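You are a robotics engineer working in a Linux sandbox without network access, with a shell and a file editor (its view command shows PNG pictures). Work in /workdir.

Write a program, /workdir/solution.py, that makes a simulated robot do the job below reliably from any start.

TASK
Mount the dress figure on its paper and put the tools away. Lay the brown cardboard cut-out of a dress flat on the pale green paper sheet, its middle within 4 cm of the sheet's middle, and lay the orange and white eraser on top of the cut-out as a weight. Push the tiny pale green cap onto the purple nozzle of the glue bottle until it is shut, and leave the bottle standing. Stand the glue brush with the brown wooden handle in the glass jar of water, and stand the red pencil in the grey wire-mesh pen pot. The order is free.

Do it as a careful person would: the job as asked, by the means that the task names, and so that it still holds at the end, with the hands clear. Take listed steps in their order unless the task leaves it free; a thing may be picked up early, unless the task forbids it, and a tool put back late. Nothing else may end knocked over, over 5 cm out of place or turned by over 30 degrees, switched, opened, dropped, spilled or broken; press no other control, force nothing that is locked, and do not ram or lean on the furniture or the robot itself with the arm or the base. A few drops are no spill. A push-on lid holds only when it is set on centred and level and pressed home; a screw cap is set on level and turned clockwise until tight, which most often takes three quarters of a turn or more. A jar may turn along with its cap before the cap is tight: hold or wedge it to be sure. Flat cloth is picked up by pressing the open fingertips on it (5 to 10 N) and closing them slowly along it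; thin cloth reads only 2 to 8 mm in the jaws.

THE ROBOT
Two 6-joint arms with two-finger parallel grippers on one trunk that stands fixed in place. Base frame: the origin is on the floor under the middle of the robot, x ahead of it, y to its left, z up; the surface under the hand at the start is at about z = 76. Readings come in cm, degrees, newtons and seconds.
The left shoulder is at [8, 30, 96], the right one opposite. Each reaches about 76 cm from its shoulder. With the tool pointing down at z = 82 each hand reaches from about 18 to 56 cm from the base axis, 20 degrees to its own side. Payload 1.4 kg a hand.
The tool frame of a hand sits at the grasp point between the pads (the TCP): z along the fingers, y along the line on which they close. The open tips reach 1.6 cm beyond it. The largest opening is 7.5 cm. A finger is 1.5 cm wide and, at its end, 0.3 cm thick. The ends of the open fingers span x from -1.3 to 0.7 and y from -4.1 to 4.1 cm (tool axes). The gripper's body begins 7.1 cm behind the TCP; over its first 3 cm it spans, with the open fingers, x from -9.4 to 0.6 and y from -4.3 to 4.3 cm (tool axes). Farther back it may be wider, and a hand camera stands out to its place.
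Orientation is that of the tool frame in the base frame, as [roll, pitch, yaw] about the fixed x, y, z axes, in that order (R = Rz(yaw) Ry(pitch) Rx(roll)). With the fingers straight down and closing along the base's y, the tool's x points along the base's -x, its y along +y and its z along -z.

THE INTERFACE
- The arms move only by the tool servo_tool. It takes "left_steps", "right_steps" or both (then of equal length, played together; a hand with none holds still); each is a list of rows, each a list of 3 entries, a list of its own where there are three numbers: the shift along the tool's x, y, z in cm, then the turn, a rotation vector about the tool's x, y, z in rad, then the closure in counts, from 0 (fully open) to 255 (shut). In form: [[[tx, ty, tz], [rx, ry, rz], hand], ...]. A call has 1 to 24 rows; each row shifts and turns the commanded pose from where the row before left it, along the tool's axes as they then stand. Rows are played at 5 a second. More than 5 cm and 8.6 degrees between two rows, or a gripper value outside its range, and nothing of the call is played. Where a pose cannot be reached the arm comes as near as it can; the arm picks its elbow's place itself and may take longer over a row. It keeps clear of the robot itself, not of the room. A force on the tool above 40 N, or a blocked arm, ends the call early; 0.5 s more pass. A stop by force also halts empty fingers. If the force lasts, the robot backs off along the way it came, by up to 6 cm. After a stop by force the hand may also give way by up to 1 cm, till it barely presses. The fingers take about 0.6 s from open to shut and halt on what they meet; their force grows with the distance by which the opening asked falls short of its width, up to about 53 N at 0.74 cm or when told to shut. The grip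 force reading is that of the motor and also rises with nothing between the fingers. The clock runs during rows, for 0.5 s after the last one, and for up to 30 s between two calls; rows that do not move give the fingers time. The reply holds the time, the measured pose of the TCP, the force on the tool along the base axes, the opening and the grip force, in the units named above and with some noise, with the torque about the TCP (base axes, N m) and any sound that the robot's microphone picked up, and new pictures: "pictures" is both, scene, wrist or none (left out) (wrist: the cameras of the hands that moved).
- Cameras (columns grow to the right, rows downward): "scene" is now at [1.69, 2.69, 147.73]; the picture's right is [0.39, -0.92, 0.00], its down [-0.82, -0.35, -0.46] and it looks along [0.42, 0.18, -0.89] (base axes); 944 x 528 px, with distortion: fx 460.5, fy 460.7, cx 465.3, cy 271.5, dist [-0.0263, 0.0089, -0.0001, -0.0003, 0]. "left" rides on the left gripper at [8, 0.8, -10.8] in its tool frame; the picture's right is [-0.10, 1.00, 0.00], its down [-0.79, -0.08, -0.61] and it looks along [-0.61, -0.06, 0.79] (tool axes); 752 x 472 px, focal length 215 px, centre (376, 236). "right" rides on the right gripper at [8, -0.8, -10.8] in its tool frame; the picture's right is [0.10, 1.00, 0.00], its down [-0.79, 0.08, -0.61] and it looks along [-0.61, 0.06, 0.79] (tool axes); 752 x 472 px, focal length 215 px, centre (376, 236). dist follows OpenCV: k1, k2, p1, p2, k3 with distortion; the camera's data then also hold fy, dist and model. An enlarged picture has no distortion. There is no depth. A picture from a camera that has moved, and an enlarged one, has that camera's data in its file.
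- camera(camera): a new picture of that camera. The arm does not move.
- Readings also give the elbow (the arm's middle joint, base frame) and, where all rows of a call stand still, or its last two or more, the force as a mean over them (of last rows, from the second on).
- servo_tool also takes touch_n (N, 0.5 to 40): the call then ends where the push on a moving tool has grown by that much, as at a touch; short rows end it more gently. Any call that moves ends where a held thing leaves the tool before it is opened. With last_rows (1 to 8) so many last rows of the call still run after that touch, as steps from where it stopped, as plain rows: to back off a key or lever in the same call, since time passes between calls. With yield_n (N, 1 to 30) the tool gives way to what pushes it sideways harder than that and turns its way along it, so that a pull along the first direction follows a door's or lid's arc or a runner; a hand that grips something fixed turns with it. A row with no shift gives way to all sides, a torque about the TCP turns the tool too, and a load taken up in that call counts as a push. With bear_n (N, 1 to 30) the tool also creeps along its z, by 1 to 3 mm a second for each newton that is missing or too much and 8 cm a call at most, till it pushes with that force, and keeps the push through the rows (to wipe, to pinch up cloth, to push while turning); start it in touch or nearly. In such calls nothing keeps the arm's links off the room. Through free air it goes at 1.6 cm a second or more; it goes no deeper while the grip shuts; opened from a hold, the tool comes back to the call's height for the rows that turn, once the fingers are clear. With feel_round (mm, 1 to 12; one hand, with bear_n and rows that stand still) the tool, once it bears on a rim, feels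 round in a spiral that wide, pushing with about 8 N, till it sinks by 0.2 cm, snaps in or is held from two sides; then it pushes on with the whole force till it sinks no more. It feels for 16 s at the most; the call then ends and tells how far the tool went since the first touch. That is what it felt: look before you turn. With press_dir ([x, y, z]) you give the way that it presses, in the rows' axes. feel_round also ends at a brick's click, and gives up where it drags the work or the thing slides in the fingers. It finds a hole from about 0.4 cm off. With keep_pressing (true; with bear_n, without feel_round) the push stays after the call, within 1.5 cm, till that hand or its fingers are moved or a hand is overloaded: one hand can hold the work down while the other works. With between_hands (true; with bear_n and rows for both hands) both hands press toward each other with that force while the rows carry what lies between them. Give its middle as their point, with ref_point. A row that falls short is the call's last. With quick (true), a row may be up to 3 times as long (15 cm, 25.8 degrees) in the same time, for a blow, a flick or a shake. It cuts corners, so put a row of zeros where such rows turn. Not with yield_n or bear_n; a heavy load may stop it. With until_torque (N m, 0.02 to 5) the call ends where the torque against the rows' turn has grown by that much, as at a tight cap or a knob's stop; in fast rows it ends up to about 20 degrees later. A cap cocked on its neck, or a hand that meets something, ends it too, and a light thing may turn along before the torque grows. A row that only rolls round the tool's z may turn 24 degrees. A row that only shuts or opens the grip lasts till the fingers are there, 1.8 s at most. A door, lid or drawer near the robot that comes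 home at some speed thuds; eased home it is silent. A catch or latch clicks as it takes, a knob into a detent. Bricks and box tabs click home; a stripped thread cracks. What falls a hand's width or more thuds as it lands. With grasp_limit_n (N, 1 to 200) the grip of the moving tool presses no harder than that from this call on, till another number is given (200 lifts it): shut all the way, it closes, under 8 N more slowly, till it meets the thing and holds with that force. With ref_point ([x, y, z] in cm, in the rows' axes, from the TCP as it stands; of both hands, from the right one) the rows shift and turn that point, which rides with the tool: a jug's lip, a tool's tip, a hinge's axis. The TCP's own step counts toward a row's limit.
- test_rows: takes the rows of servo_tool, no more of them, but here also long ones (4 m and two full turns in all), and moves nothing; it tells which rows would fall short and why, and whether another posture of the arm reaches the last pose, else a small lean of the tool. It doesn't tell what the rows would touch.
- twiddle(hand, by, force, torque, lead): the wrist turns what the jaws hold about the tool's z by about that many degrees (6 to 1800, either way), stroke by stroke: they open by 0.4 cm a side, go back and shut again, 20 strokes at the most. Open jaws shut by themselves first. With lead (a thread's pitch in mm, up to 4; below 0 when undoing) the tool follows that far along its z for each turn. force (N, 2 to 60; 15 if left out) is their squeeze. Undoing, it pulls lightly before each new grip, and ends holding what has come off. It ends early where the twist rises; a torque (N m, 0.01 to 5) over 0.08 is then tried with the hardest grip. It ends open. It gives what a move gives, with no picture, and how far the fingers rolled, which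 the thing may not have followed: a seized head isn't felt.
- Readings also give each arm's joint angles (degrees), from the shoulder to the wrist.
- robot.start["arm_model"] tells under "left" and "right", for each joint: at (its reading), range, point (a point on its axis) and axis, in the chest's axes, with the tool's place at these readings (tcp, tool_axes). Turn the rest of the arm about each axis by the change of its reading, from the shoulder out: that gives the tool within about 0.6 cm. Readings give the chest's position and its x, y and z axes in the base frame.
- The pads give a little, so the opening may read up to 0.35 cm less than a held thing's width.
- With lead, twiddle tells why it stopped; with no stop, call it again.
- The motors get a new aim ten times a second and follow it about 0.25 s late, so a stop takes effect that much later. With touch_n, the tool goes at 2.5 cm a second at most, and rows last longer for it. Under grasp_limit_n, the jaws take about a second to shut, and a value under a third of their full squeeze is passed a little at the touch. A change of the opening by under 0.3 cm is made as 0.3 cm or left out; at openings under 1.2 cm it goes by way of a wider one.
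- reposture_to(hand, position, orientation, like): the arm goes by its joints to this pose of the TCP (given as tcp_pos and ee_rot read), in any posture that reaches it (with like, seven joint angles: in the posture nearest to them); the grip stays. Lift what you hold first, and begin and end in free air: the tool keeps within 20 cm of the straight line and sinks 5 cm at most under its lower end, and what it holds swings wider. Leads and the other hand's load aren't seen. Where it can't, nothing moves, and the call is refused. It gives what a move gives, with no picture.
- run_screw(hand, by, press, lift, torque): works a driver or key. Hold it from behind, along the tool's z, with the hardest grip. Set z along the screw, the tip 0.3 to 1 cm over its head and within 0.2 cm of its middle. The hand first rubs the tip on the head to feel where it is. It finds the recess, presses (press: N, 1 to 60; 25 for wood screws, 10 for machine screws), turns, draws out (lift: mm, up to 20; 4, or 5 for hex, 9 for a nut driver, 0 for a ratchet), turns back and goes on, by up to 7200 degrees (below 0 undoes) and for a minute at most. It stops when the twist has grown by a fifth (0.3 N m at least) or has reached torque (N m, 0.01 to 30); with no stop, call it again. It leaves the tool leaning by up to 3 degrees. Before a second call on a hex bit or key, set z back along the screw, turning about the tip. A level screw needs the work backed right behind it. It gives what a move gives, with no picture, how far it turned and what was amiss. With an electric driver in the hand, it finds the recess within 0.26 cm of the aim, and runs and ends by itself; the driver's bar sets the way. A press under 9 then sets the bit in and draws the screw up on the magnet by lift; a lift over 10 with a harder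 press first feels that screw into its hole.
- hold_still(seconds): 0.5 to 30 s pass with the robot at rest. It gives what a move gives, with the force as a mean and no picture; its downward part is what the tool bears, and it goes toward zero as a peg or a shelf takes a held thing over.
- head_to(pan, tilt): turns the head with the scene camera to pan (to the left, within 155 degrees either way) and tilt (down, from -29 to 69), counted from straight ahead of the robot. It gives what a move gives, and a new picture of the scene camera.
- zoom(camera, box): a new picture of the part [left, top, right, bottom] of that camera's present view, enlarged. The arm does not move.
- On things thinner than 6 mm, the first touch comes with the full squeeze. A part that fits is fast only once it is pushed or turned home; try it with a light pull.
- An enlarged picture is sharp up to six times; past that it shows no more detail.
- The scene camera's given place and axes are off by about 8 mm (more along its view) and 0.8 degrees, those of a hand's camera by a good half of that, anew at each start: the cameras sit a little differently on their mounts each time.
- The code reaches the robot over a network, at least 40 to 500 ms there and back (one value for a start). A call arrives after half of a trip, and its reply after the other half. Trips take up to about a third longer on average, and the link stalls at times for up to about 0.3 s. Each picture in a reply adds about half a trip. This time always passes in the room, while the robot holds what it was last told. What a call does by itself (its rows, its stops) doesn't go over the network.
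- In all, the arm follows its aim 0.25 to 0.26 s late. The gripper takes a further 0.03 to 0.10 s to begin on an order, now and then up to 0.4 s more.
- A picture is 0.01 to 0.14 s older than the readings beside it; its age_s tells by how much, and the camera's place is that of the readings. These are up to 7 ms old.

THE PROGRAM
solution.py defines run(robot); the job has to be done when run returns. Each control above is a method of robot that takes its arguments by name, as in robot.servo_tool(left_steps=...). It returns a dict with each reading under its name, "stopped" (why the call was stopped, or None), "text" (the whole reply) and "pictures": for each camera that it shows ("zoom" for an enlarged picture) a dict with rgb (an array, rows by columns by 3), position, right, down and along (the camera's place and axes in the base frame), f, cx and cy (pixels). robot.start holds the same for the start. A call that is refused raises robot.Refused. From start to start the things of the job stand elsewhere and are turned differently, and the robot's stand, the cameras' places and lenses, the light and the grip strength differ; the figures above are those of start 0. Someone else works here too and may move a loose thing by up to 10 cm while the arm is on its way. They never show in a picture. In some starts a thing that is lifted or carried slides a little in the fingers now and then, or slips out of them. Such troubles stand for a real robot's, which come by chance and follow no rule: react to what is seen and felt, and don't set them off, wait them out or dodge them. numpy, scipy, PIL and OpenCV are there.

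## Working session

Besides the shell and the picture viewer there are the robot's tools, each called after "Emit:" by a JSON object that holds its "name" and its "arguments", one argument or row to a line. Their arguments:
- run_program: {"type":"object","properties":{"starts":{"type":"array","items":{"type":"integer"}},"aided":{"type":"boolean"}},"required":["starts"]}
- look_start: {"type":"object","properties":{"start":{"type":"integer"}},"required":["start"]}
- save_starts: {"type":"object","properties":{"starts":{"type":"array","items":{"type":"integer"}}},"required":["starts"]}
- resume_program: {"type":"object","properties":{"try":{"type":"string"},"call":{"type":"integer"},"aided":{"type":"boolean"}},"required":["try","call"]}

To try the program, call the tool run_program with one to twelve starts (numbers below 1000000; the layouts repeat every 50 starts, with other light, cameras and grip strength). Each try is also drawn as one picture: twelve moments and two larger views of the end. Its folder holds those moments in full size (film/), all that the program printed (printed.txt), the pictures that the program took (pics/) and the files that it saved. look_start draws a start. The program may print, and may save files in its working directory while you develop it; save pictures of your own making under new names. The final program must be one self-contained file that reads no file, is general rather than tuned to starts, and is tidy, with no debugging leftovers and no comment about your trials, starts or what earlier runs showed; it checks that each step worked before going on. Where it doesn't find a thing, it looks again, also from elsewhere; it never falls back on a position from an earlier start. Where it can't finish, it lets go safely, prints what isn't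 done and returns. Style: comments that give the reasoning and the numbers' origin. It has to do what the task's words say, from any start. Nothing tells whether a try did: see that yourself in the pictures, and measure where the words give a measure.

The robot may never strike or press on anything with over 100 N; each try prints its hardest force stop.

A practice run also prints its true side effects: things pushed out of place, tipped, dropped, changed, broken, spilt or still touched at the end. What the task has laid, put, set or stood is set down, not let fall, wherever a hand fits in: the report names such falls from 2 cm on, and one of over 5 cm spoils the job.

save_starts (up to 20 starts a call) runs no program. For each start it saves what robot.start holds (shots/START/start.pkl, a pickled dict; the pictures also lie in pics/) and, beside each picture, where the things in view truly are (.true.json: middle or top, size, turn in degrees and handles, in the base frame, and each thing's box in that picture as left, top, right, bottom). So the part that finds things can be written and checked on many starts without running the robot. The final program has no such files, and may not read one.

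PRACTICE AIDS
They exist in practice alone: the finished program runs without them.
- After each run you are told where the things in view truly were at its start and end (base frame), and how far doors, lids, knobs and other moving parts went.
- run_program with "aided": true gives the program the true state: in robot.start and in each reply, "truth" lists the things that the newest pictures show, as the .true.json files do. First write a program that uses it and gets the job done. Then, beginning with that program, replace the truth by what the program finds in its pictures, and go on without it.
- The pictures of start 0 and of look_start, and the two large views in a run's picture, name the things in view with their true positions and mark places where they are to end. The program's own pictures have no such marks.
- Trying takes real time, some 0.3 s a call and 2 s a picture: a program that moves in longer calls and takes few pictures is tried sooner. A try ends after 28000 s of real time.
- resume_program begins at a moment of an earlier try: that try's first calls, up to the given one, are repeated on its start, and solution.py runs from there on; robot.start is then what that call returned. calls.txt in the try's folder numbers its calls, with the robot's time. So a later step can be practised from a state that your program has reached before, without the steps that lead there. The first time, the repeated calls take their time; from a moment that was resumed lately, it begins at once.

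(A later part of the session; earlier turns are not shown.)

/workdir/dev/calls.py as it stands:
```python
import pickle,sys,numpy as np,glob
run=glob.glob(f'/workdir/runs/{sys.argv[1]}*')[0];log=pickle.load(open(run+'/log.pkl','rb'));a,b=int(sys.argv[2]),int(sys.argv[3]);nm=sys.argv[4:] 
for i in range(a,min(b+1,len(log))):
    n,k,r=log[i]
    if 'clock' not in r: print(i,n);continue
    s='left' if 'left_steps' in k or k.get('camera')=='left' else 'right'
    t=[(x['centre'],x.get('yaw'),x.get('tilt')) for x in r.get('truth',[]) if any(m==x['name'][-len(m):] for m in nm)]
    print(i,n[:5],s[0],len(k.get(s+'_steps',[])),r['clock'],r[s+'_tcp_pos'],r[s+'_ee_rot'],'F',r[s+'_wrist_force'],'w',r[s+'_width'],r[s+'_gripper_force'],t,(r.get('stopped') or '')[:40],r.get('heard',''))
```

Emit:
{"name": "run_program", "arguments": {
  "starts": [368,339,340,341,343,344,345,347,348,349],
  "aided": true
}}

```text
start 368: the program ran to its end; ended at 439 s after 197 calls; force stops 0; side effects: none; picture: runs/031_start368/film.png
truly, at the start (base frame, cm): cardboard dress cut-out middle [49.8, -27.9, 76.2], turned -136.0 degrees; green paper sheet middle [29.0, -17.0, 76.2], its own corners [[18.1, -2.4, 76.1], [18.9, -32.0, 77.0], [39.9, -31.3, 77.4], [39.1, -1.9, 76.1]], 100% lying open; eraser middle [63.8, -16.1, 76.6], turned 89.0 degrees; glue bottle middle [44.6, -3.3, 82.4], turned 140.0 degrees; glue brush middle [45.8, 22.2, 76.6], turned -1.0 degrees; brush water jar middle [56.1, -13.5, 80.4], turned -117.0 degrees; pencil middle [37.5, 14.1, 76.4], turned 144.0 degrees; pen pot middle [60.9, 1.3, 80.9], turned -30.0 degrees; masking tape roll middle [60.0, 30.0, 76.9], turned -90.0 degrees; glue bottle cap middle [33.0, 5.0, 77.1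], turned -90.0 degrees; cardboard base middle [29.9, 54.8, 76.5], turned 0.0 degrees; lake photo middle [51.5, 56.5, 76.1], its own corners [[46.3, 59.1, 76.0], [47.1, 52.7, 76.0], [56.7, 53.9, 76.0], [55.9, 60.3, 76.0]], 100% lying open; rolled paper rose middle [52.0, -58.5, 76.6], turned -90.0 degrees; cardboard strut middle [65.0, 51.0, 76.2], turned -102.0 degrees; rolled paper rose middle [58.5, -57.5, 76.6], turned -90.0 degrees; photo frame middle [72.6, 21.6, 76.5], turned -90.0 degrees
truly, at the end (base frame, cm): cardboard dress cut-out middle [28.8, -17.2, 76.2], turned -90.0 degrees; green paper sheet middle [29.0, -17.0, 76.2], its own corners [[18.1, -2.5, 76.1], [18.8, -32.0, 77.0], [39.8, -31.4, 77.4], [39.1, -1.9, 76.1]], 100% lying open; eraser middle [30.0, -18.0, 76.9], turned -53.0 degrees; glue bottle middle [44.6, -3.4, 82.4], turned 140.0 degrees; glue brush middle [57.8, -12.3, 84.3], turned -144.0 degrees; brush water jar middle [56.1, -13.5, 80.4], turned -117.0 degrees; pencil middle [61.7, 0.0, 83.5], turned 131.0 degrees; pen pot middle [60.9, 1.3, 80.9], turned -30.0 degrees; cardboard base middle [29.9, 54.8, 76.5], turned 0.0 degrees; rolled paper rose middle [52.0, -58.5, 76.6], turned -90.0 degrees; lake photo middle [51.5, 56.5, 76.1], its own corners [[46.3, 59.1, 76.0], [47.1, 52.7, 76.0], [56.7, 53.9, 76.0], [55.9, 60.3, 76.0]], 100% lying open
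truly, parts that move: printer power key slides from 0 (shut) to 2 (open) mm: -0 at the start, -0 to -0 on the way, -0 at the end; glue gun stand turns from 0 (shut) to 95 (open) degrees: 0.2 at the start, 0.2 to 0.2 on the way, 0.2 at the end; glue gun trigger slides from 0 (shut) to 11 (open) mm: -0 at the start, -0 to -0 on the way, -0 at the end; printer print key slides from 0 (shut) to 2 (open) mm: -0 at the start, -0 to -0 on the way, -0 at the end; printer lid turns from 0 (shut) to 105 (open) degrees: -0 at the start, -0 to -0 on the way, -0 at the end
Done: all five steps are checked.

start 339: the program ran to its end; ended at 363 s after 190 calls; force stops 0; side effects: none; picture: runs/031_start339/film.png
truly, at the start (base frame, cm): cardboard dress cut-out middle [45.0, -15.0, 76.2], turned 0.0 degrees; green paper sheet middle [29.0, -12.0, 76.2], its own corners [[18.1, 2.6, 76.1], [18.9, -27.0, 77.0], [39.9, -26.3, 77.4], [39.1, 3.1, 76.1]], 100% lying open; eraser middle [43.0, -1.7, 76.6], turned 43.0 degrees; glue bottle middle [38.8, 14.9, 82.4], turned -51.0 degrees; glue brush middle [38.8, 41.3, 76.6], turned -2.0 degrees; brush water jar middle [61.2, 0.1, 80.4], turned -153.0 degrees; pencil middle [28.5, 28.9, 76.4], turned -37.0 degrees; pen pot middle [52.2, 20.4, 80.9], turned 72.0 degrees; masking tape roll middle [60.0, 35.0, 76.9], turned -90.0 degrees; glue bottle cap middle [33.0, 10.0, 77.1], turned -90.0 degrees; rolled paper rose middle [52.0, -53.5, 76.6], turned -90.0 degrees; rolled paper rose middle [58.5, -52.5, 76.6], turned -90.0 degrees; cardboard base middle [29.9, 59.8, 76.5], turned 0.0 degrees; rolled paper rose middle [56.5, -57.5, 76.6], turned -90.0 degrees; photo frame middle [72.6, 26.6, 76.5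], turned -90.0 degrees; lake photo middle [51.5, 61.5, 76.1], its own corners [[46.3, 64.1, 76.0], [47.1, 57.7, 76.0], [56.7, 58.9, 76.0], [55.9, 65.3, 76.0]], 100% lying open
truly, at the end (base frame, cm): cardboard dress cut-out middle [28.5, -11.8, 76.2], turned -90.0 degrees; green paper sheet middle [28.9, -11.5, 76.2], its own corners [[18.1, 3.1, 76.1], [18.6, -26.5, 76.3], [39.6, -26.0, 77.2], [39.1, 3.5, 76.1]], 100% lying open; eraser middle [29.0, -11.8, 76.9], turned 0.0 degrees; glue bottle middle [38.7, 14.9, 82.4], turned -51.0 degrees; glue brush middle [62.4, 1.7, 84.3], turned -132.0 degrees; brush water jar middle [61.2, 0.1, 80.4], turned -153.0 degrees; pencil middle [53.5, 19.5, 83.6], turned -44.0 degrees; pen pot middle [52.2, 20.4, 80.9], turned 72.0 degrees; cardboard base middle [29.9, 59.8, 76.5], turned 0.0 degrees; lake photo middle [51.5, 61.5, 76.1], its own corners [[46.3, 64.1, 76.0], [47.1, 57.7, 76.0], [56.7, 58.9, 76.0], [55.9, 65.3, 76.0]], 100% lying open
truly, parts that move: glue gun switch slides from 0 (shut) to 7 (open) mm: 0 at the start, 0 to 0 on the way, 0 at the end; glue gun stand turns from 0 (shut) to 95 (open) degrees: 0.2 at the start, 0.2 to 0.2 on the way, 0.2 at the end; printer power key slides from 0 (shut) to 2 (open) mm: -0 at the start, -0 to -0 on the way, -0 at the end; printer print key slides from 0 (shut) to 2 (open) mm: -0 at the start, -0 to -0 on the way, -0 at the end; glue stick in the gun slides from 0 (shut) to 52 (open) mm: 0 at the start, 0 to 0 on the way, 0 at the end; glue gun trigger slides from 0 (shut) to 11 (open) mm: -0 at the start, -0 to -0 on the way, -0 at the end
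Looking again: this hold does not take the brush to its place
Done: all five steps are checked.

start 340: the program ran to its end; ended at 287 s after 166 calls; force stops 0; side effects: none; picture: runs/031_start340/film.png
truly, at the start (base frame, cm): cardboard dress cut-out middle [51.1, -17.3, 76.2], turned 169.0 degrees; green paper sheet middle [29.0, -12.0, 76.2], its own corners [[18.1, 2.6, 76.1], [18.9, -27.0, 77.0], [39.9, -26.3, 77.4], [39.1, 3.1, 76.1]], 100% lying open; eraser middle [62.2, -15.9, 76.6], turned 118.0 degrees; glue bottle middle [47.2, 10.3, 82.4], turned 45.0 degrees; glue brush middle [45.2, 37.9, 76.6], turned -162.0 degrees; brush water jar middle [64.8, -0.1, 80.4], turned 143.0 degrees; pencil middle [26.0, 19.8, 76.4], turned 127.0 degrees; pen pot middle [46.4, 20.4, 80.9], turned -45.0 degrees; glue bottle cap middle [33.0, 10.0, 77.1], turned -90.0 degrees; masking tape roll middle [60.0, 35.0, 76.9], turned -90.0 degrees; rolled paper rose middle [52.0, -53.5, 76.6], turned -90.0 degrees; rolled paper rose middle [58.5, -52.5, 76.6], turned -90.0 degrees; cardboard base middle [29.9, 59.8, 76.5], turned 0.0 degrees; rolled paper rose middle [56.5, -57.5, 76.6], turned -90.0 degrees; photo frame middle [72.6, 26.6, 76.5], turned -90.0 degrees; lake photo middle [51.5, 61.5, 76.1], its own corners [[46.3, 64.1, 76.0], [47.1, 57.7, 76.0], [56.7, 58.9, 76.0], [55.9, 65.3, 76.0]], 100% lying open
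truly, at the end (base frame, cm): cardboard dress cut-out middle [28.9, -11.7, 76.2], turned 140.0 degrees; green paper sheet middle [28.5, -11.6, 76.1], its own corners [[17.6, 3.0, 76.1], [18.4, -26.6, 77.0], [39.4, -25.9, 77.4], [38.6, 3.5, 76.2]], 100% lying open; eraser middle [30.0, -10.4, 76.9], turned 46.0 degrees; glue bottle middle [47.2, 10.3, 82.4], turned 45.0 degrees; glue brush middle [65.8, -1.9, 84.3], turned 125.0 degrees; brush water jar middle [64.8, -0.1, 80.4], turned 143.0 degrees; pencil middle [47.1, 19.1, 83.5], turned 119.0 degrees; pen pot middle [46.4, 20.4, 80.9], turned -45.0 degrees; cardboard base middle [29.9, 59.8, 76.5], turned 0.0 degrees; lake photo middle [51.5, 61.5, 76.1], its own corners [[46.3, 64.1, 76.0], [47.1, 57.7, 76.0], [56.7, 58.9, 76.0], [55.9, 65.3, 76.0]], 100% lying open; rolled paper rose middle [52.0, -53.5, 76.6], turned -90.0 degrees
truly, parts that move: glue gun stand turns from 0 (shut) to 95 (open) degrees: 0.2 at the start, 0.2 to 0.2 on the way, 0.2 at the end; glue gun trigger slides from 0 (shut) to 11 (open) mm: -0 at the start, -0 to -0 on the way, -0 at the end; printer power key slides from 0 (shut) to 2 (open) mm: -0 at the start, -0 to -0 on the way, -0 at the end; printer print key slides from 0 (shut) to 2 (open) mm: -0 at the start, -0 to -0 on the way, -0 at the end; printer lid turns from 0 (shut) to 105 (open) degrees: -0 at the start, -0 to -0 on the way, -0 at the end
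Done: all five steps are checked.

start 341: the program ran to its end; ended at 282 s after 153 calls; force stops 0; side effects: none; picture: runs/031_start341/film.png
truly, at the start (base frame, cm): cardboard dress cut-out middle [48.4, -24.4, 76.2], turned 98.0 degrees; green paper sheet middle [24.0, -12.0, 76.2], its own corners [[13.1, 2.6, 76.1], [13.9, -27.0, 77.0], [34.9, -26.3, 77.4], [34.1, 3.1, 76.1]], 100% lying open; eraser middle [47.9, -12.6, 76.6], turned -80.0 degrees; glue bottle middle [42.7, 11.4, 82.4], turned -164.0 degrees; glue brush middle [43.7, 29.7, 76.6], turned 91.0 degrees; brush water jar middle [39.1, -2.5, 80.4], turned 0.0 degrees; pencil middle [27.2, 30.5, 76.4], turned -157.0 degrees; pen pot middle [59.2, 9.2, 80.9], turned -8.0 degrees; masking tape roll middle [55.0, 35.0, 76.9], turned -90.0 degrees; glue bottle cap middle [28.0, 10.0, 77.1], turned -90.0 degrees; rolled paper rose middle [47.0, -53.5, 76.6], turned -90.0 degrees; rolled paper rose middle [53.5, -52.5, 76.6], turned -90.0 degrees; photo frame middle [67.6, 26.6, 76.5], turned -90.0 degrees; rolled paper rose middle [51.5, -57.5, 76.6], turned -90.0 degrees; wooden star middle [61.0, -52.2, 76.2], turned -80.0 degrees; ruler middle [71.5, -35.0, 76.1], turned -91.0 degrees
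truly, at the end (base frame, cm): cardboard dress cut-out middle [24.0, -12.0, 76.2], turned 159.0 degrees; green paper sheet middle [24.0, -11.9, 76.1], its own corners [[13.1, 2.6, 76.1], [13.9, -26.9, 77.1], [34.9, -26.2, 77.4], [34.1, 3.2, 76.2]], 100% lying open; eraser middle [24.6, -10.3, 76.9], turned 71.0 degrees; glue bottle middle [42.7, 11.4, 82.4], turned -164.0 degrees; glue brush middle [40.9, -3.6, 84.5], turned 147.0 degrees; brush water jar middle [39.1, -2.5, 80.4], turned 0.0 degrees; pencil middle [59.9, 7.9, 83.4], turned 113.0 degrees; pen pot middle [59.2, 9.2, 80.9], turned -8.0 degrees; cardboard base middle [24.9, 59.8, 76.5], turned 0.0 degrees; lake photo middle [46.5, 61.5, 76.1], its own corners [[41.3, 64.1, 76.0], [42.1, 57.7, 76.0], [51.7, 58.9, 76.0], [50.9, 65.3, 76.0]], 100% lying open; rolled paper rose middle [47.0, -53.5, 76.6], turned -90.0 degrees; poppies photo middle [47.5, 71.0, 76.2], its own corners [[43.2, 74.9, 76.0], [42.2, 68.6, 76.0], [51.8, 67.1, 76.0], [52.8, 73.4, 76.0]], 100% lying open; rolled paper rose middle [51.5, -57.5, 76.6], turned -90.0 degrees
truly, parts that move: glue gun switch slides from 0 (shut) to 7 (open) mm: 0 at the start, 0 to 0 on the way, 0 at the end; glue gun stand turns from 0 (shut) to 95 (open) degrees: 0.2 at the start, 0.2 to 0.2 on the way, 0.2 at the end; printer power key slides from 0 (shut) to 2 (open) mm: -0 at the start, -0 to -0 on the way, -0 at the end; printer print key slides from 0 (shut) to 2 (open) mm: -0 at the start, -0 to -0 on the way, -0 at the end; glue gun trigger slides from 0 (shut) to 11 (open) mm: -0 at the start, -0 to -0 on the way, -0 at the end; printer lid turns from 0 (shut) to 105 (open) degrees: -0 at the start, -0 to -0 on the way, -0 at the end
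Done: all five steps are checked.

start 343: the program ran to its end; ended at 393 s after 203 calls; force stops 0; side effects: none; picture: runs/031_start343/film.png
truly, at the start (base frame, cm): cardboard dress cut-out middle [50.6, -24.4, 76.2], turned -69.0 degrees; green paper sheet middle [29.0, -12.0, 76.2], its own corners [[18.1, 2.6, 76.1], [18.9, -27.0, 77.0], [39.9, -26.3, 77.4], [39.1, 3.1, 76.1]], 100% lying open; eraser middle [63.5, -10.7, 76.6], turned 93.0 degrees; glue bottle middle [43.5, 6.6, 82.4], turned 140.0 degrees; glue brush middle [44.4, 38.7, 76.6], turned -150.0 degrees; brush water jar middle [54.1, -3.7, 80.4], turned -14.0 degrees; pencil middle [26.4, 20.0, 76.4], turned -4.0 degrees; pen pot middle [56.4, 14.5, 80.9], turned 156.0 degrees; masking tape roll middle [60.0, 35.0, 76.9], turned -90.0 degrees; glue bottle cap middle [33.0, 10.0, 77.1], turned -90.0 degrees; rolled paper rose middle [52.0, -53.5, 76.6], turned -90.0 degrees; rolled paper rose middle [58.5, -52.5, 76.6], turned -90.0 degrees; cardboard base middle [29.9, 59.8, 76.5], turned 0.0 degrees; rolled paper rose middle [56.5, -57.5, 76.6], turned -90.0 degrees; photo frame middle [72.6, 26.6, 76.5], turned -90.0 degrees; lake photo middle [51.5, 61.5, 76.1], its own corners [[46.3, 64.1, 76.0], [47.1, 57.7, 76.0], [56.7, 58.9, 76.0], [55.9, 65.3, 76.0]], 100% lying open
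truly, at the end (base frame, cm): cardboard dress cut-out middle [29.0, -12.0, 76.2], turned -151.0 degrees; green paper sheet middle [29.4, -11.7, 76.1], its own corners [[18.8, 3.1, 76.2], [19.0, -26.5, 77.0], [40.0, -26.3, 77.4], [39.8, 3.2, 76.1]], 100% lying open; eraser middle [28.8, -12.9, 76.9], turned -76.0 degrees; glue bottle middle [43.5, 6.6, 82.4], turned 140.0 degrees; glue brush middle [55.0, -5.6, 84.3], turned 112.0 degrees; brush water jar middle [54.1, -3.7, 80.4], turned -14.0 degrees; pencil middle [57.3, 13.2, 83.5], turned -55.0 degrees; pen pot middle [56.4, 14.5, 80.9], turned 156.0 degrees; cardboard base middle [29.9, 59.8, 76.5], turned 0.0 degrees; lake photo middle [51.5, 61.5, 76.1], its own corners [[46.3, 64.1, 76.0], [47.1, 57.7, 76.0], [56.7, 58.9, 76.0], [55.9, 65.3, 76.0]], 100% lying open; rolled paper rose middle [52.0, -53.5, 76.6], turned -90.0 degrees
truly, parts that move: glue gun switch slides from 0 (shut) to 7 (open) mm: 0 at the start, 0 to 0 on the way, 0 at the end; glue gun stand turns from 0 (shut) to 95 (open) degrees: 0.2 at the start, 0.2 to 0.2 on the way, 0.2 at the end; glue gun trigger slides from 0 (shut) to 11 (open) mm: -0 at the start, -0 to -0 on the way, -0 at the end; printer print key slides from 0 (shut) to 2 (open) mm: -0 at the start, -0 to -0 on the way, -0 at the end; printer power key slides from 0 (shut) to 2 (open) mm: -0 at the start, -0 to -0 on the way, -0 at the end
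Looking again: the eraser lies otherwise than planned for
Looking again: the pencil is not to be seen from above
Looking again: stopped in row 5 (left hand): the held thing left the tool; the commanded pose is now the measu
Done: all five steps are checked.

start 344: the program ran to its end; ended at 442 s after 193 calls; force stops 0; side effects: none; picture: runs/031_start344/film.png
truly, at the start (base frame, cm): cardboard dress cut-out middle [48.4, -19.1, 76.2], turned 165.0 degrees; green paper sheet middle [29.0, -7.0, 76.2], its own corners [[18.1, 7.6, 76.1], [18.9, -22.0, 77.0], [39.9, -21.3, 77.4], [39.1, 8.1, 76.1]], 100% lying open; eraser middle [59.4, -5.0, 76.6], turned 110.0 degrees; glue bottle middle [44.6, 10.1, 82.4], turned -178.0 degrees; glue brush middle [35.8, 39.8, 76.6], turned -27.0 degrees; brush water jar middle [53.0, 4.3, 80.4], turned 34.0 degrees; pencil middle [53.0, 25.8, 76.4], turned 14.0 degrees; pen pot middle [54.0, 17.5, 80.9], turned 82.0 degrees; glue bottle cap middle [33.0, 15.0, 77.1], turned -90.0 degrees; masking tape roll middle [60.0, 40.0, 76.9], turned -90.0 degrees; rolled paper rose middle [52.0, -48.5, 76.6], turned -90.0 degrees; rolled paper rose middle [56.5, -52.5, 76.6], turned -90.0 degrees; wooden star middle [66.0, -47.2, 76.2], turned -80.0 degrees; photo frame middle [72.6, 31.6, 76.5], turned -90.0 degrees; wooden star middle [64.6, -52.6, 76.2], turned -50.0 degrees; cardboard base middle [29.9, 64.8, 76.5], turned 0.0 degrees
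truly, at the end (base frame, cm): cardboard dress cut-out middle [29.3, -7.4, 76.2], turned 30.0 degrees; green paper sheet middle [29.0, -7.0, 76.1], its own corners [[18.1, 7.6, 76.2], [18.9, -22.0, 77.0], [39.9, -21.3, 77.4], [39.0, 8.2, 76.1]], 100% lying open; eraser middle [28.8, -7.4, 76.9], turned 125.0 degrees; glue bottle middle [44.6, 10.2, 82.4], turned -178.0 degrees; glue brush middle [53.2, 2.3, 84.3], turned 104.0 degrees; brush water jar middle [53.0, 4.3, 80.4], turned 34.0 degrees; pencil middle [54.7, 16.0, 83.6], turned -66.0 degrees; pen pot middle [54.0, 17.5, 80.9], turned 82.0 degrees; cardboard base middle [29.9, 64.8, 76.5], turned 0.0 degrees; lake photo middle [51.5, 66.5, 76.1], its own corners [[46.3, 69.1, 76.0], [47.1, 62.7, 76.0], [56.7, 63.9, 76.0], [55.9, 70.3, 76.0]], 100% lying open
truly, parts that move: glue gun stand turns from 0 (shut) to 95 (open) degrees: 0.2 at the start, 0.2 to 0.2 on the way, 0.2 at the end; glue gun trigger slides from 0 (shut) to 11 (open) mm: -0 at the start, -0 to -0 on the way, -0 at the end; glue stick in the gun slides from 0 (shut) to 52 (open) mm: 0 at the start, 0 to 0 on the way, 0 at the end; printer power key slides from 0 (shut) to 2 (open) mm: -0 at the start, -0 to -0 on the way, -0 at the end; printer print key slides from 0 (shut) to 2 (open) mm: -0 at the start, -0 to -0 on the way, -0 at the end
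Looking again: the brush is not to be seen from above
Done: all five steps are checked.

start 345: the program ran to its end; ended at 325 s after 156 calls; force stops 0; side effects: none; picture: runs/031_start345/film.png
truly, at the start (base frame, cm): cardboard dress cut-out middle [51.8, -12.4, 76.2], turned -77.0 degrees; green paper sheet middle [24.0, -7.0, 76.2], its own corners [[13.1, 7.6, 76.1], [13.9, -22.0, 77.0], [34.9, -21.3, 77.4], [34.1, 8.1, 76.1]], 100% lying open; eraser middle [59.0, -3.2, 76.6], turned -12.0 degrees; glue bottle middle [46.4, 13.0, 82.4], turned -4.0 degrees; glue brush middle [43.5, 26.6, 76.6], turned -93.0 degrees; brush water jar middle [44.4, 4.9, 80.4], turned -59.0 degrees; pencil middle [29.9, 34.2, 76.4], turned 13.0 degrees; pen pot middle [56.1, 13.4, 80.9], turned 115.0 degrees; masking tape roll middle [55.0, 40.0, 76.9], turned -90.0 degrees; glue bottle cap middle [28.0, 15.0, 77.1], turned -90.0 degrees; rolled paper rose middle [47.0, -48.5, 76.6], turned -90.0 degrees; rolled paper rose middle [53.5, -47.5, 76.6], turned -90.0 degrees; rolled paper rose middle [51.5, -52.5, 76.6], turned -90.0 degrees; photo frame middle [67.6, 31.6, 76.5], turned -90.0 degrees; wooden star middle [59.6, -52.6, 76.2], turned -50.0 degrees; ruler middle [71.5, -30.0, 76.1], turned -91.0 degrees
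truly, at the end (base frame, cm): cardboard dress cut-out middle [24.6, -7.2, 76.2], turned 27.0 degrees; green paper sheet middle [24.4, -6.7, 76.1], its own corners [[13.3, 7.7, 76.2], [14.5, -21.9, 77.0], [35.5, -20.9, 77.4], [34.3, 8.5, 76.1]], 100% lying open; eraser middle [23.5, -7.5, 76.9], turned 137.0 degrees; glue bottle middle [46.3, 13.0, 82.4], turned -4.0 degrees; glue brush middle [45.0, 3.0, 84.3], turned 108.0 degrees; brush water jar middle [44.4, 4.9, 80.4], turned -60.0 degrees; pencil middle [56.5, 11.9, 83.6], turned -76.0 degrees; pen pot middle [56.1, 13.4, 80.9], turned 115.0 degrees; cardboard base middle [24.9, 64.8, 76.5], turned 0.0 degrees; lake photo middle [46.5, 66.5, 76.1], its own corners [[41.3, 69.1, 76.0], [42.1, 62.7, 76.0], [51.7, 63.9, 76.0], [50.9, 70.3, 76.0]], 100% lying open; rolled paper rose middle [47.0, -48.5, 76.6], turned -90.0 degrees; poppies photo middle [47.5, 76.0, 76.2], its own corners [[43.2, 79.9, 76.0], [42.2, 73.6, 76.0], [51.8, 72.1, 76.0], [52.8, 78.4, 76.0]], 100% lying open; rolled paper rose middle [51.5, -52.5, 76.6], turned -90.0 degrees
truly, parts that move: glue gun switch slides from 0 (shut) to 7 (open) mm: 0 at the start, 0 to 0 on the way, 0 at the end; glue gun stand turns from 0 (shut) to 95 (open) degrees: 0.2 at the start, 0.2 to 0.2 on the way, 0.2 at the end; glue gun trigger slides from 0 (shut) to 11 (open) mm: -0 at the start, -0 to -0 on the way, -0 at the end; glue stick in the gun slides from 0 (shut) to 52 (open) mm: 0 at the start, 0 to 0 on the way, 0 at the end; printer print key slides from 0 (shut) to 2 (open) mm: -0 at the start, -0 to -0 on the way, -0 at the end; printer power key slides from 0 (shut) to 2 (open) mm: -0 at the start, -0 to -0 on the way, -0 at the end; printer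 lid turns from 0 (shut) to 105 (open) degrees: -0 at the start, -0 to -0 on the way, -0 at the end
Done: all five steps are checked.

start 347: the program ran to its end; ended at 348 s after 170 calls; force stops 0; side effects: none; picture: runs/031_start347/film.png
truly, at the start (base frame, cm): cardboard dress cut-out middle [48.3, -19.1, 76.2], turned 23.0 degrees; green paper sheet middle [29.0, -12.0, 76.2], its own corners [[18.1, 2.6, 76.1], [18.9, -27.0, 77.0], [39.9, -26.3, 77.4], [39.1, 3.1, 76.1]], 100% lying open; eraser middle [50.6, -2.9, 76.6], turned 80.0 degrees; glue bottle middle [37.7, 6.9, 82.4], turned -57.0 degrees; glue brush middle [28.5, 21.5, 76.6], turned 46.0 degrees; brush water jar middle [61.4, -7.8, 80.4], turned -31.0 degrees; pencil middle [49.1, 25.4, 76.4], turned -3.0 degrees; pen pot middle [49.3, 15.4, 80.9], turned 0.0 degrees; masking tape roll middle [60.0, 35.0, 76.9], turned -90.0 degrees; glue bottle cap middle [33.0, 10.0, 77.1], turned -90.0 degrees; rolled paper rose middle [52.0, -53.5, 76.6], turned -90.0 degrees; rolled paper rose middle [58.5, -52.5, 76.6], turned -90.0 degrees; cardboard base middle [29.9, 59.8, 76.5], turned 0.0 degrees; rolled paper rose middle [56.5, -57.5, 76.6], turned -90.0 degrees; photo frame middle [72.6, 26.6, 76.5], turned -90.0 degrees; lake photo middle [51.5, 61.5, 76.1], its own corners [[46.3, 64.1, 76.0], [47.1, 57.7, 76.0], [56.7, 58.9, 76.0], [55.9, 65.3, 76.0]], 100% lying open
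truly, at the end (base frame, cm): cardboard dress cut-out middle [28.7, -12.5, 76.2], turned -89.0 degrees; green paper sheet middle [28.8, -12.1, 76.2], its own corners [[17.9, 2.4, 76.1], [18.7, -27.1, 77.0], [39.7, -26.4, 77.4], [38.9, 3.0, 76.1]], 100% lying open; eraser middle [26.9, -12.4, 76.9], turned 134.0 degrees; glue bottle middle [37.7, 6.9, 82.4], turned -57.0 degrees; glue brush middle [62.0, -9.7, 84.3], turned 110.0 degrees; brush water jar middle [61.4, -7.8, 80.4], turned -31.0 degrees; pencil middle [49.6, 13.9, 83.5], turned 105.0 degrees; pen pot middle [49.3, 15.4, 80.9], turned 0.0 degrees; cardboard base middle [29.9, 59.8, 76.5], turned 0.0 degrees; lake photo middle [51.5, 61.5, 76.1], its own corners [[46.3, 64.1, 76.0], [47.1, 57.7, 76.0], [56.7, 58.9, 76.0], [55.9, 65.3, 76.0]], 100% lying open; rolled paper rose middle [52.0, -53.5, 76.6], turned -90.0 degrees
truly, parts that move: glue gun stand turns from 0 (shut) to 95 (open) degrees: 0.2 at the start, 0.2 to 0.2 on the way, 0.2 at the end; printer print key slides from 0 (shut) to 2 (open) mm: -0 at the start, -0 to -0 on the way, -0 at the end
Done: all five steps are checked.

start 348: the program ran to its end; ended at 371 s after 185 calls; force stops 0; side effects: none; picture: runs/031_start348/film.png
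truly, at the start (base frame, cm): cardboard dress cut-out middle [46.2, -27.7, 76.2], turned 14.0 degrees; green paper sheet middle [29.0, -12.0, 76.2], its own corners [[18.1, 2.6, 76.1], [18.9, -27.0, 77.0], [39.9, -26.3, 77.4], [39.1, 3.1, 76.1]], 100% lying open; eraser middle [55.0, -6.1, 76.6], turned 180.0 degrees; glue bottle middle [34.3, 15.5, 82.4], turned -164.0 degrees; glue brush middle [42.8, 38.3, 76.6], turned -85.0 degrees; brush water jar middle [56.8, 2.1, 80.4], turned 9.0 degrees; pencil middle [30.0, 26.6, 76.4], turned -43.0 degrees; pen pot middle [52.2, 15.7, 80.9], turned 7.0 degrees; masking tape roll middle [60.0, 35.0, 76.9], turned -90.0 degrees; glue bottle cap middle [33.0, 10.0, 77.1], turned -90.0 degrees; rolled paper rose middle [52.0, -53.5, 76.6], turned -90.0 degrees; rolled paper rose middle [58.5, -52.5, 76.6], turned -90.0 degrees; cardboard base middle [29.9, 59.8, 76.5], turned 0.0 degrees; rolled paper rose middle [56.5, -57.5, 76.6], turned -90.0 degrees; photo frame middle [72.6, 26.6, 76.5], turned -90.0 degrees; lake photo middle [51.5, 61.5, 76.1], its own corners [[46.3, 64.1, 76.0], [47.1, 57.7, 76.0], [56.7, 58.9, 76.0], [55.9, 65.3, 76.0]], 100% lying open
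truly, at the end (base frame, cm): cardboard dress cut-out middle [28.7, -11.9, 76.2], turned -92.0 degrees; green paper sheet middle [28.9, -12.0, 76.1], its own corners [[18.0, 2.5, 76.1], [18.8, -27.0, 77.0], [39.8, -26.3, 77.4], [39.0, 3.1, 76.1]], 100% lying open; eraser middle [28.5, -12.9, 76.9], turned -57.0 degrees; glue bottle middle [34.3, 15.5, 82.4], turned -164.0 degrees; glue brush middle [58.3, 0.7, 84.3], turned 137.0 degrees; brush water jar middle [56.8, 2.1, 80.4], turned 9.0 degrees; pencil middle [53.7, 15.0, 83.6], turned -9.0 degrees; pen pot middle [52.2, 15.7, 80.9], turned 7.0 degrees; cardboard base middle [29.9, 59.8, 76.5], turned 0.0 degrees; lake photo middle [51.5, 61.5, 76.1], its own corners [[46.3, 64.1, 76.0], [47.1, 57.7, 76.0], [56.7, 58.9, 76.0], [55.9, 65.3, 76.0]], 100% lying open
truly, parts that move: glue gun switch slides from 0 (shut) to 7 (open) mm: 0 at the start, 0 to 0 on the way, 0 at the end; printer power key slides from 0 (shut) to 2 (open) mm: -0 at the start, -0 to -0 on the way, -0 at the end; printer print key slides from 0 (shut) to 2 (open) mm: -0 at the start, -0 to -0 on the way, -0 at the end; glue gun stand turns from 0 (shut) to 95 (open) degrees: 0.2 at the start, 0.2 to 0.2 on the way, 0.2 at the end
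Done: all five steps are checked.

start 349: the program ran to its end; ended at 362 s after 181 calls; force stops 0; side effects: none; picture: runs/031_start349/film.png
truly, at the start (base frame, cm): cardboard dress cut-out middle [51.2, -23.3, 76.2], turned 89.0 degrees; green paper sheet middle [29.0, -12.0, 76.2], its own corners [[18.1, 2.6, 76.1], [18.9, -27.0, 77.0], [39.9, -26.3, 77.4], [39.1, 3.1, 76.1]], 100% lying open; eraser middle [62.2, -7.2, 76.6], turned -131.0 degrees; glue bottle middle [39.4, 5.8, 82.4], turned -163.0 degrees; glue brush middle [29.4, 36.3, 76.6], turned 84.0 degrees; brush water jar middle [48.1, 7.1, 80.4], turned -92.0 degrees; pencil middle [35.7, 17.2, 76.4], turned -12.0 degrees; pen pot middle [59.9, 3.2, 80.9], turned 175.0 degrees; masking tape roll middle [60.0, 35.0, 76.9], turned -90.0 degrees; glue bottle cap middle [33.0, 10.0, 77.1], turned -90.0 degrees; rolled paper rose middle [52.0, -53.5, 76.6], turned -90.0 degrees; rolled paper rose middle [58.5, -52.5, 76.6], turned -90.0 degrees; cardboard base middle [29.9, 59.8, 76.5], turned 0.0 degrees; rolled paper rose middle [56.5, -57.5, 76.6], turned -90.0 degrees; photo frame middle [72.6, 26.6, 76.5], turned -90.0 degrees; lake photo middle [51.5, 61.5, 76.1], its own corners [[46.3, 64.1, 76.0], [47.1, 57.7, 76.0], [56.7, 58.9, 76.0], [55.9, 65.3, 76.0]], 100% lying open
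truly, at the end (base frame, cm): cardboard dress cut-out middle [28.6, -12.6, 76.2], turned 14.0 degrees; green paper sheet middle [28.4, -12.2, 76.1], its own corners [[17.4, 2.3, 76.1], [18.4, -27.3, 77.0], [39.4, -26.4, 77.4], [38.4, 3.0, 76.1]], 100% lying open; eraser middle [28.4, -15.0, 76.9], turned -82.0 degrees; glue bottle middle [39.4, 5.8, 82.4], turned -164.0 degrees; glue brush middle [48.0, 5.0, 84.3], turned 93.0 degrees; brush water jar middle [48.1, 7.1, 80.4], turned -92.0 degrees; pencil middle [60.6, 4.6, 83.5], turned -108.0 degrees; pen pot middle [59.9, 3.2, 80.9], turned 175.0 degrees; cardboard base middle [29.9, 59.8, 76.5], turned 0.0 degrees; lake photo middle [51.5, 61.5, 76.1], its own corners [[46.3, 64.1, 76.0], [47.1, 57.7, 76.0], [56.7, 58.9, 76.0], [55.9, 65.3, 76.0]], 100% lying open
truly, parts that move: printer power key slides from 0 (shut) to 2 (open) mm: -0 at the start, -0 to -0 on the way, -0 at the end; printer print key slides from 0 (shut) to 2 (open) mm: -0 at the start, -0 to -0 on the way, -0 at the end; glue gun stand turns from 0 (shut) to 95 (open) degrees: 0.2 at the start, 0.2 to 0.2 on the way, 0.2 at the end
Looking again: the pencil is not to be seen from above
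Looking again: the jaws did not close on the pencil
Done: all five steps are checked.
```

```bash
cd /workdir && cp -r dev/parts dev/parts_031; python3 dev/judge.py 031; grep -B3 -A8 "this hold does not" runs/031_start339/debug.txt | cut -c1-200; grep -B4 -A6 "jaws did not" runs/031_start349/debug.txt | cut -c1-200
```

```text
031_start339 fig 0.5 t0 er [0.5 0. ] y0 m2.6 t0 snap True pencil z[76.3, 90.9] brush z[76.2, 92.4] {'sheet': 0.5} F16 []
031_start340 fig 0.4 t0 er [-1.7  0. ] y-4 m3.3 t0 snap True pencil z[76.2, 90.9] brush z[76.2, 92.4] {'sheet': 0.6} F21 []
031_start341 fig 0.1 t0 er [-1.8 -0. ] y2 m3.2 t0 snap True pencil z[76.2, 90.7] brush z[76.1, 92.8] {} F17 []
031_start343 fig 0.5 t0 er [ 0.7 -0.6] y-15 m1.9 t0 snap True pencil z[76.3, 90.8] brush z[76.2, 92.4] {'sheet': 0.5} F17 []
031_start344 fig 0.5 t0 er [0.2 0.4] y5 m2.3 t0 snap True pencil z[76.3, 90.8] brush z[76.2, 92.5] {} F18 []
031_start345 fig 0.5 t0 er [0.2 1.1] y20 m1.6 t0 snap True pencil z[76.3, 91.0] brush z[76.2, 92.5] {'sheet': 0.5} F18 []
031_start347 fig 0.4 t0 er [-1.8  0.1] y-47 m3.1 t0 snap True pencil z[76.2, 90.8] brush z[76.2, 92.4] {} F15 []
031_start348 fig 0.2 t0 er [-0.2 -1. ] y-55 m1.8 t0 snap True pencil z[76.3, 90.9] brush z[76.2, 92.4] {} F18 []
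031_start349 fig 0.4 t0 er [-2.3  0.8] y-6 m2.5 t0 snap True pencil z[76.2, 90.9] brush z[76.2, 92.4] {'sheet': 0.6} F17 []
031_start368 fig 0.3 t0 er [ 1.2 -0.8] y-53 m1.4 t0 snap True pencil z[76.2, 90.8] brush z[76.2, 92.4] {} F15 []
132    spot brush hand True 0.90/0.80 [39.22 41.56 76.6 ] ([38.8, 41.3, 76.6], -2.0, 1)
132   measure brush True
137 lifted brush l tilt20 w0.61 bel [39.36 41.43 81.03] true ([38.9, 41.0, 80.9], -3.0, 1) tgt (array([61.57,  0.25, 76.  ]), ([61.2, 0.1, 80.4], -153.0, 0))
137 Looking again: this hold does not take the brush to its place
140   make_way [ 51.45   1.93 102.87]
143 over brush l tilt19 w0.61 bel [50.22 -7.86 80.54] true ([49.8, -7.5, 79.9], -59.0, 3) tgt None
151   lift_off [47.56 -3.01 78.37]
158    spot brush 1 True 0.98/0.91 [50.09 -7.44 76.6 ] ([49.7, -7.6, 76.5], -60.0, 9)
158  plan StandIn brush 0.4 right
162    spot brush hand True 0.69/0.68 [50.06 -7.38 76.6 ] ([49.7, -7.6, 76.5], -60.0, 9)
162   measure brush True
168 lifted brush r tilt10 w0.6 bel [50.06 -7.58 80.73] true ([49.6, -7.7, 80.5], -60.0, 9) tgt (array([61.57,  0.25, 76.  ]), ([61.2, 0.1, 80.4], -153.0, 0))
105    spot pencil 1 True 1.00/0.96 [28.59 10.75 76.4 ] ([28.1, 10.6, 76.4], -14.0, 162)
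105  plan StandIn pencil 4.2 right
109    spot pencil hand True 0.97/0.92 [27.78 10.81 76.4 ] ([28.1, 10.6, 76.4], -14.0, 162)
109   measure pencil True
114 Looking again: the jaws did not close on the pencil
120    spot pencil 1 True 1.00/0.96 [29.16 12.22 76.4 ] ([28.7, 12.2, 76.4], -28.0, 144)
120  plan StandIn pencil 3.5 right
124    spot pencil hand True 0.96/0.92 [28.38 12.5  76.4 ] ([28.7, 12.2, 76.4], -28.0, 144)
124   measure pencil True
129 lifted pencil r tilt10 w0.59 bel [28.16 12.4  80.3 ] true ([28.6, 12.1, 80.3], -28.0, 143) tgt (array([60.17,  3.6 , 76.  ]), ([59.9, 3.2, 80.9], 175.0, 0))
134    remains pot 0.94
```

View /workdir/runs/031_start349/film.png

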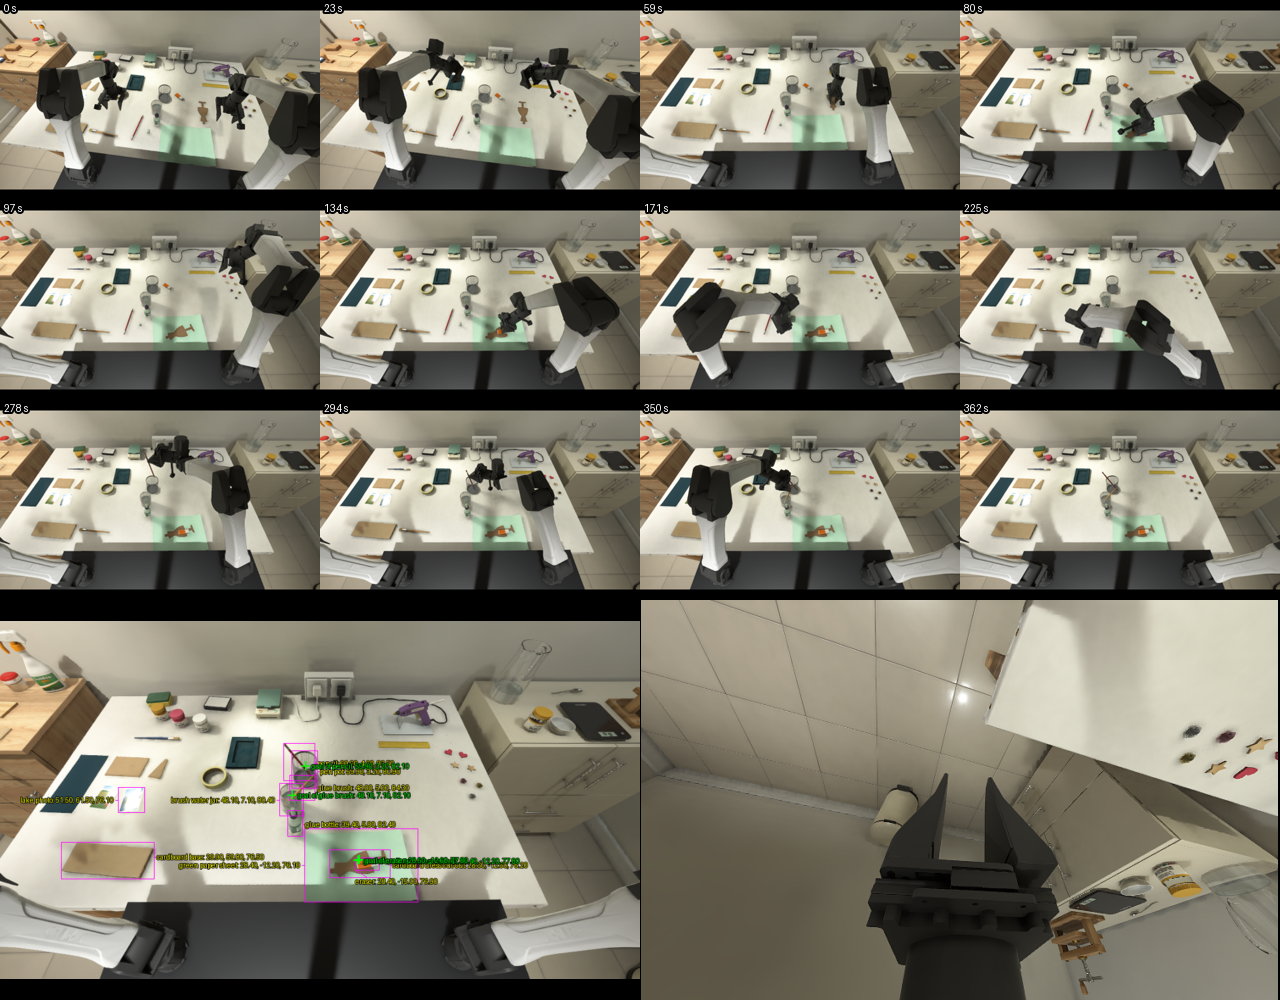

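```bash
cd /workdir && python3 dev/calls.py 031_start349 106 119 pencil | cut -c1-220; python3 dev/calls.py 031_start349 124 129 pencil | cut -c1-220
```

```text
106 servo r 1 214.6 [14.09, -60.07, 99.02] [-179.9, -0.2, 104.7] F [0.7, 0.7, -0.4] w 3.22 0.1 [([28.1, 10.6, 76.4], -14.0, 162)]  
107 servo r 21 219.8 [42.45, -28.51, 95.26] [174.3, 4.4, -114.2] F [-3.6, -1.8, -1.1] w 3.22 0.0 [([28.1, 10.6, 76.4], -14.0, 162)]  
108 servo r 20 224.5 [26.27, 10.71, 81.84] [178.4, 12.9, -9.4] F [-1.7, -4.0, 0.0] w 3.22 0.1 [([28.1, 10.6, 76.4], -14.0, 162)]  
109 camera
110 servo r 5 226.5 [25.33, 10.54, 79.28] [178.4, 12.7, -9.7] F [1.5, -0.2, 1.0] w 3.22 0.1 [([28.1, 10.6, 76.4], -14.0, 162)]  
111 servo r 3 227.8 [25.52, 10.61, 79.02] [179.0, 12.6, -9.5] F [1.8, 4.8, -0.1] w 3.22 0.0 [([28.1, 10.6, 76.4], -14.0, 162)]  
112 servo r 7 229.9 [25.29, 10.62, 78.67] [178.7, 12.9, -9.6] F [0.2, -3.1, 8.1] w 3.22 0.4 [([28.1, 10.6, 76.4], -14.0, 162)]  
113 servo r 4 231.5 [25.24, 10.58, 78.68] [178.7, 13.5, -9.8] F [1.3, -0.2, 4.6] w 3.22 0.1 [([28.1, 10.6, 76.4], -14.0, 162)]  
114 servo r 4 233.8 [25.08, 9.99, 78.06] [177.5, 13.6, -10.0] F [-0.4, 0.1, 1.1] w 0.0 26.5 [([28.0, 10.3, 76.4], -13.0, 144)]  
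115 servo r 1 234.9 [25.17, 10.12, 77.95] [177.9, 13.3, -9.9] F [0.5, 0.5, 0.9] w 1.29 0.1 [([28.2, 10.9, 76.4], -19.0, 144)]  
116 servo r 1 236.0 [25.3, 10.22, 78.02] [178.2, 13.1, -10.0] F [-0.9, -1.8, 2.1] w 2.48 0.0 [([28.7, 12.2, 76.4], -28.0, 144)]  
117 servo r 5 237.7 [25.05, 9.84, 80.76] [177.2, 13.4, -9.7] F [1.2, 0.6, -1.6] w 2.48 0.0 [([28.7, 12.2, 76.4], -28.0, 144)]  
118 servo r 23 243.3 [38.15, -28.54, 97.7] [173.9, 4.4, -113.9] F [0.2, 0.3, -2.0] w 2.48 0.0 [([28.7, 12.2, 76.4], -28.0, 144)]  
119 servo r 23 248.6 [14.01, -59.75, 99.92] [-179.9, 0.9, 105.1] F [-0.9, 3.3, -0.4] w 2.48 0.1 [([28.7, 12.2, 76.4], -28.0, 144)]  
124 camera
125 servo r 4 261.5 [26.47, 13.02, 79.33] [177.7, 12.0, -24.0] F [-0.2, -1.7, 2.0] w 3.18 0.1 [([28.7, 12.2, 76.4], -28.0, 144)]  
126 servo r 8 263.8 [26.44, 12.98, 77.62] [177.8, 11.9, -23.7] F [0.0, -0.7, 5.5] w 3.18 0.3 [([28.7, 12.2, 76.4], -28.0, 144)]  
127 servo r 4 265.3 [26.53, 12.91, 77.63] [177.9, 11.9, -23.8] F [2.7, 5.2, 4.6] w 3.18 0.0 [([28.7, 12.2, 76.4], -28.0, 144)]  
128 servo r 4 267.6 [26.49, 12.84, 77.59] [177.7, 11.9, -23.8] F [1.9, 4.0, 3.8] w 0.59 48.5 [([28.6, 12.0, 76.5], -28.0, 143)]  
129 servo r 6 269.5 [26.42, 13.02, 81.53] [177.1, 11.9, -24.0] F [-1.8, -4.4, -2.0] w 0.59 48.7 [([28.6, 12.1, 80.3], -28.0, 143)]  
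```

```bash
cd /workdir && cat dev/replay.py; cat dev/track.py | head -30
```

```text
import glob,pickle,json,time,sys
for f in sorted(glob.glob('/workdir/dev/parts/*.py')): exec(compile(open(f).read(),f,'exec'))
np.set_printoptions(suppress=True,precision=2,linewidth=200)
class Fake:
    def __init__(s,start): s.start=start
def load(run):
    log=pickle.load(open(f'/workdir/runs/{run}/log.pkl','rb'))
    rig=Rig(Fake(log[0][2]));hand=[];zooms=[];tiles=[];scene=None
    for n,k,r in log[1:]:
        if 'left_tcp_pos' in r: rig.note(r)
        P=r.get('pictures',{})
        for a in rig.arms:
            if a.side in P: hand.append(rig.view(P[a.side],a))
            if n=='zoom' and k['camera']==a.side: zooms.append(rig.view(P["zoom"],a))
        if 'scene' in P: scene=rig.view(P['scene']);given=camera_pose(P['scene'])
        if n=='zoom' and k['camera']=='scene': tiles.append(rig.view(P['zoom']))
    rig.calibration.set_reference(scene,given)
    return rig,scene,hand,zooms,tiles
# usage: track.py RUN a b [name]: command (tracked from rows) vs motors
exec(open('/workdir/dev/full.py').read())
def track(run):
    rig,views,log=full(run);cmd={};out={}
    for a in rig.arms: cmd[a.side]=a.nominal.pose(a.nominal.read(log[0][2],a.side))
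    for i,(n,k,r) in enumerate(log):
        if 'left_tcp_pos' not in r or i==0: continue
        for a in rig.arms:
            s=a.side;p,R=cmd[s];m=a.nominal.read(r,s)
            for t,w,_ in k.get(s+'_steps',[]): p,R=p+R@t,R@rot(w)
            if n=='reposture_to' and k['hand']==s: p,R=np.array(k['position']),Rotation.from_euler('xyz',k['orientation'],degrees=True).as_matrix()
            if r['stopped']: p,R=a.nominal.pose(m)
            cmd[s]=p,R
            if s+'_steps' in k or k.get('hand')==s: out[i]=(a,m,a.nominal.solve(p,R),r,len(k.get(s+'_steps',[])))
    return rig,views,log,out
if __name__=='__main__':
    np.set_printoptions(precision=2,floatmode='fixed',sign=' ')
    rig,views,log,out=track(sys.argv[1])
    for i in range(int(sys.argv[2]),int(sys.argv[3])+1):
        if i not in out: continue
        a,m,c,r,n=out[i];t=[x['centre'] for x in r.get('truth',[]) if sys.argv[4:] and x['name'].endswith(sys.argv[4])]
        print(i,a.side[0],n,np.degrees(m).round().astype(int),'lead',np.degrees(c-m),'p',a.chain.pose(m+a.offset)[0],r[a.side+'_wrist_force'],*t,r.get('heard',''))
```

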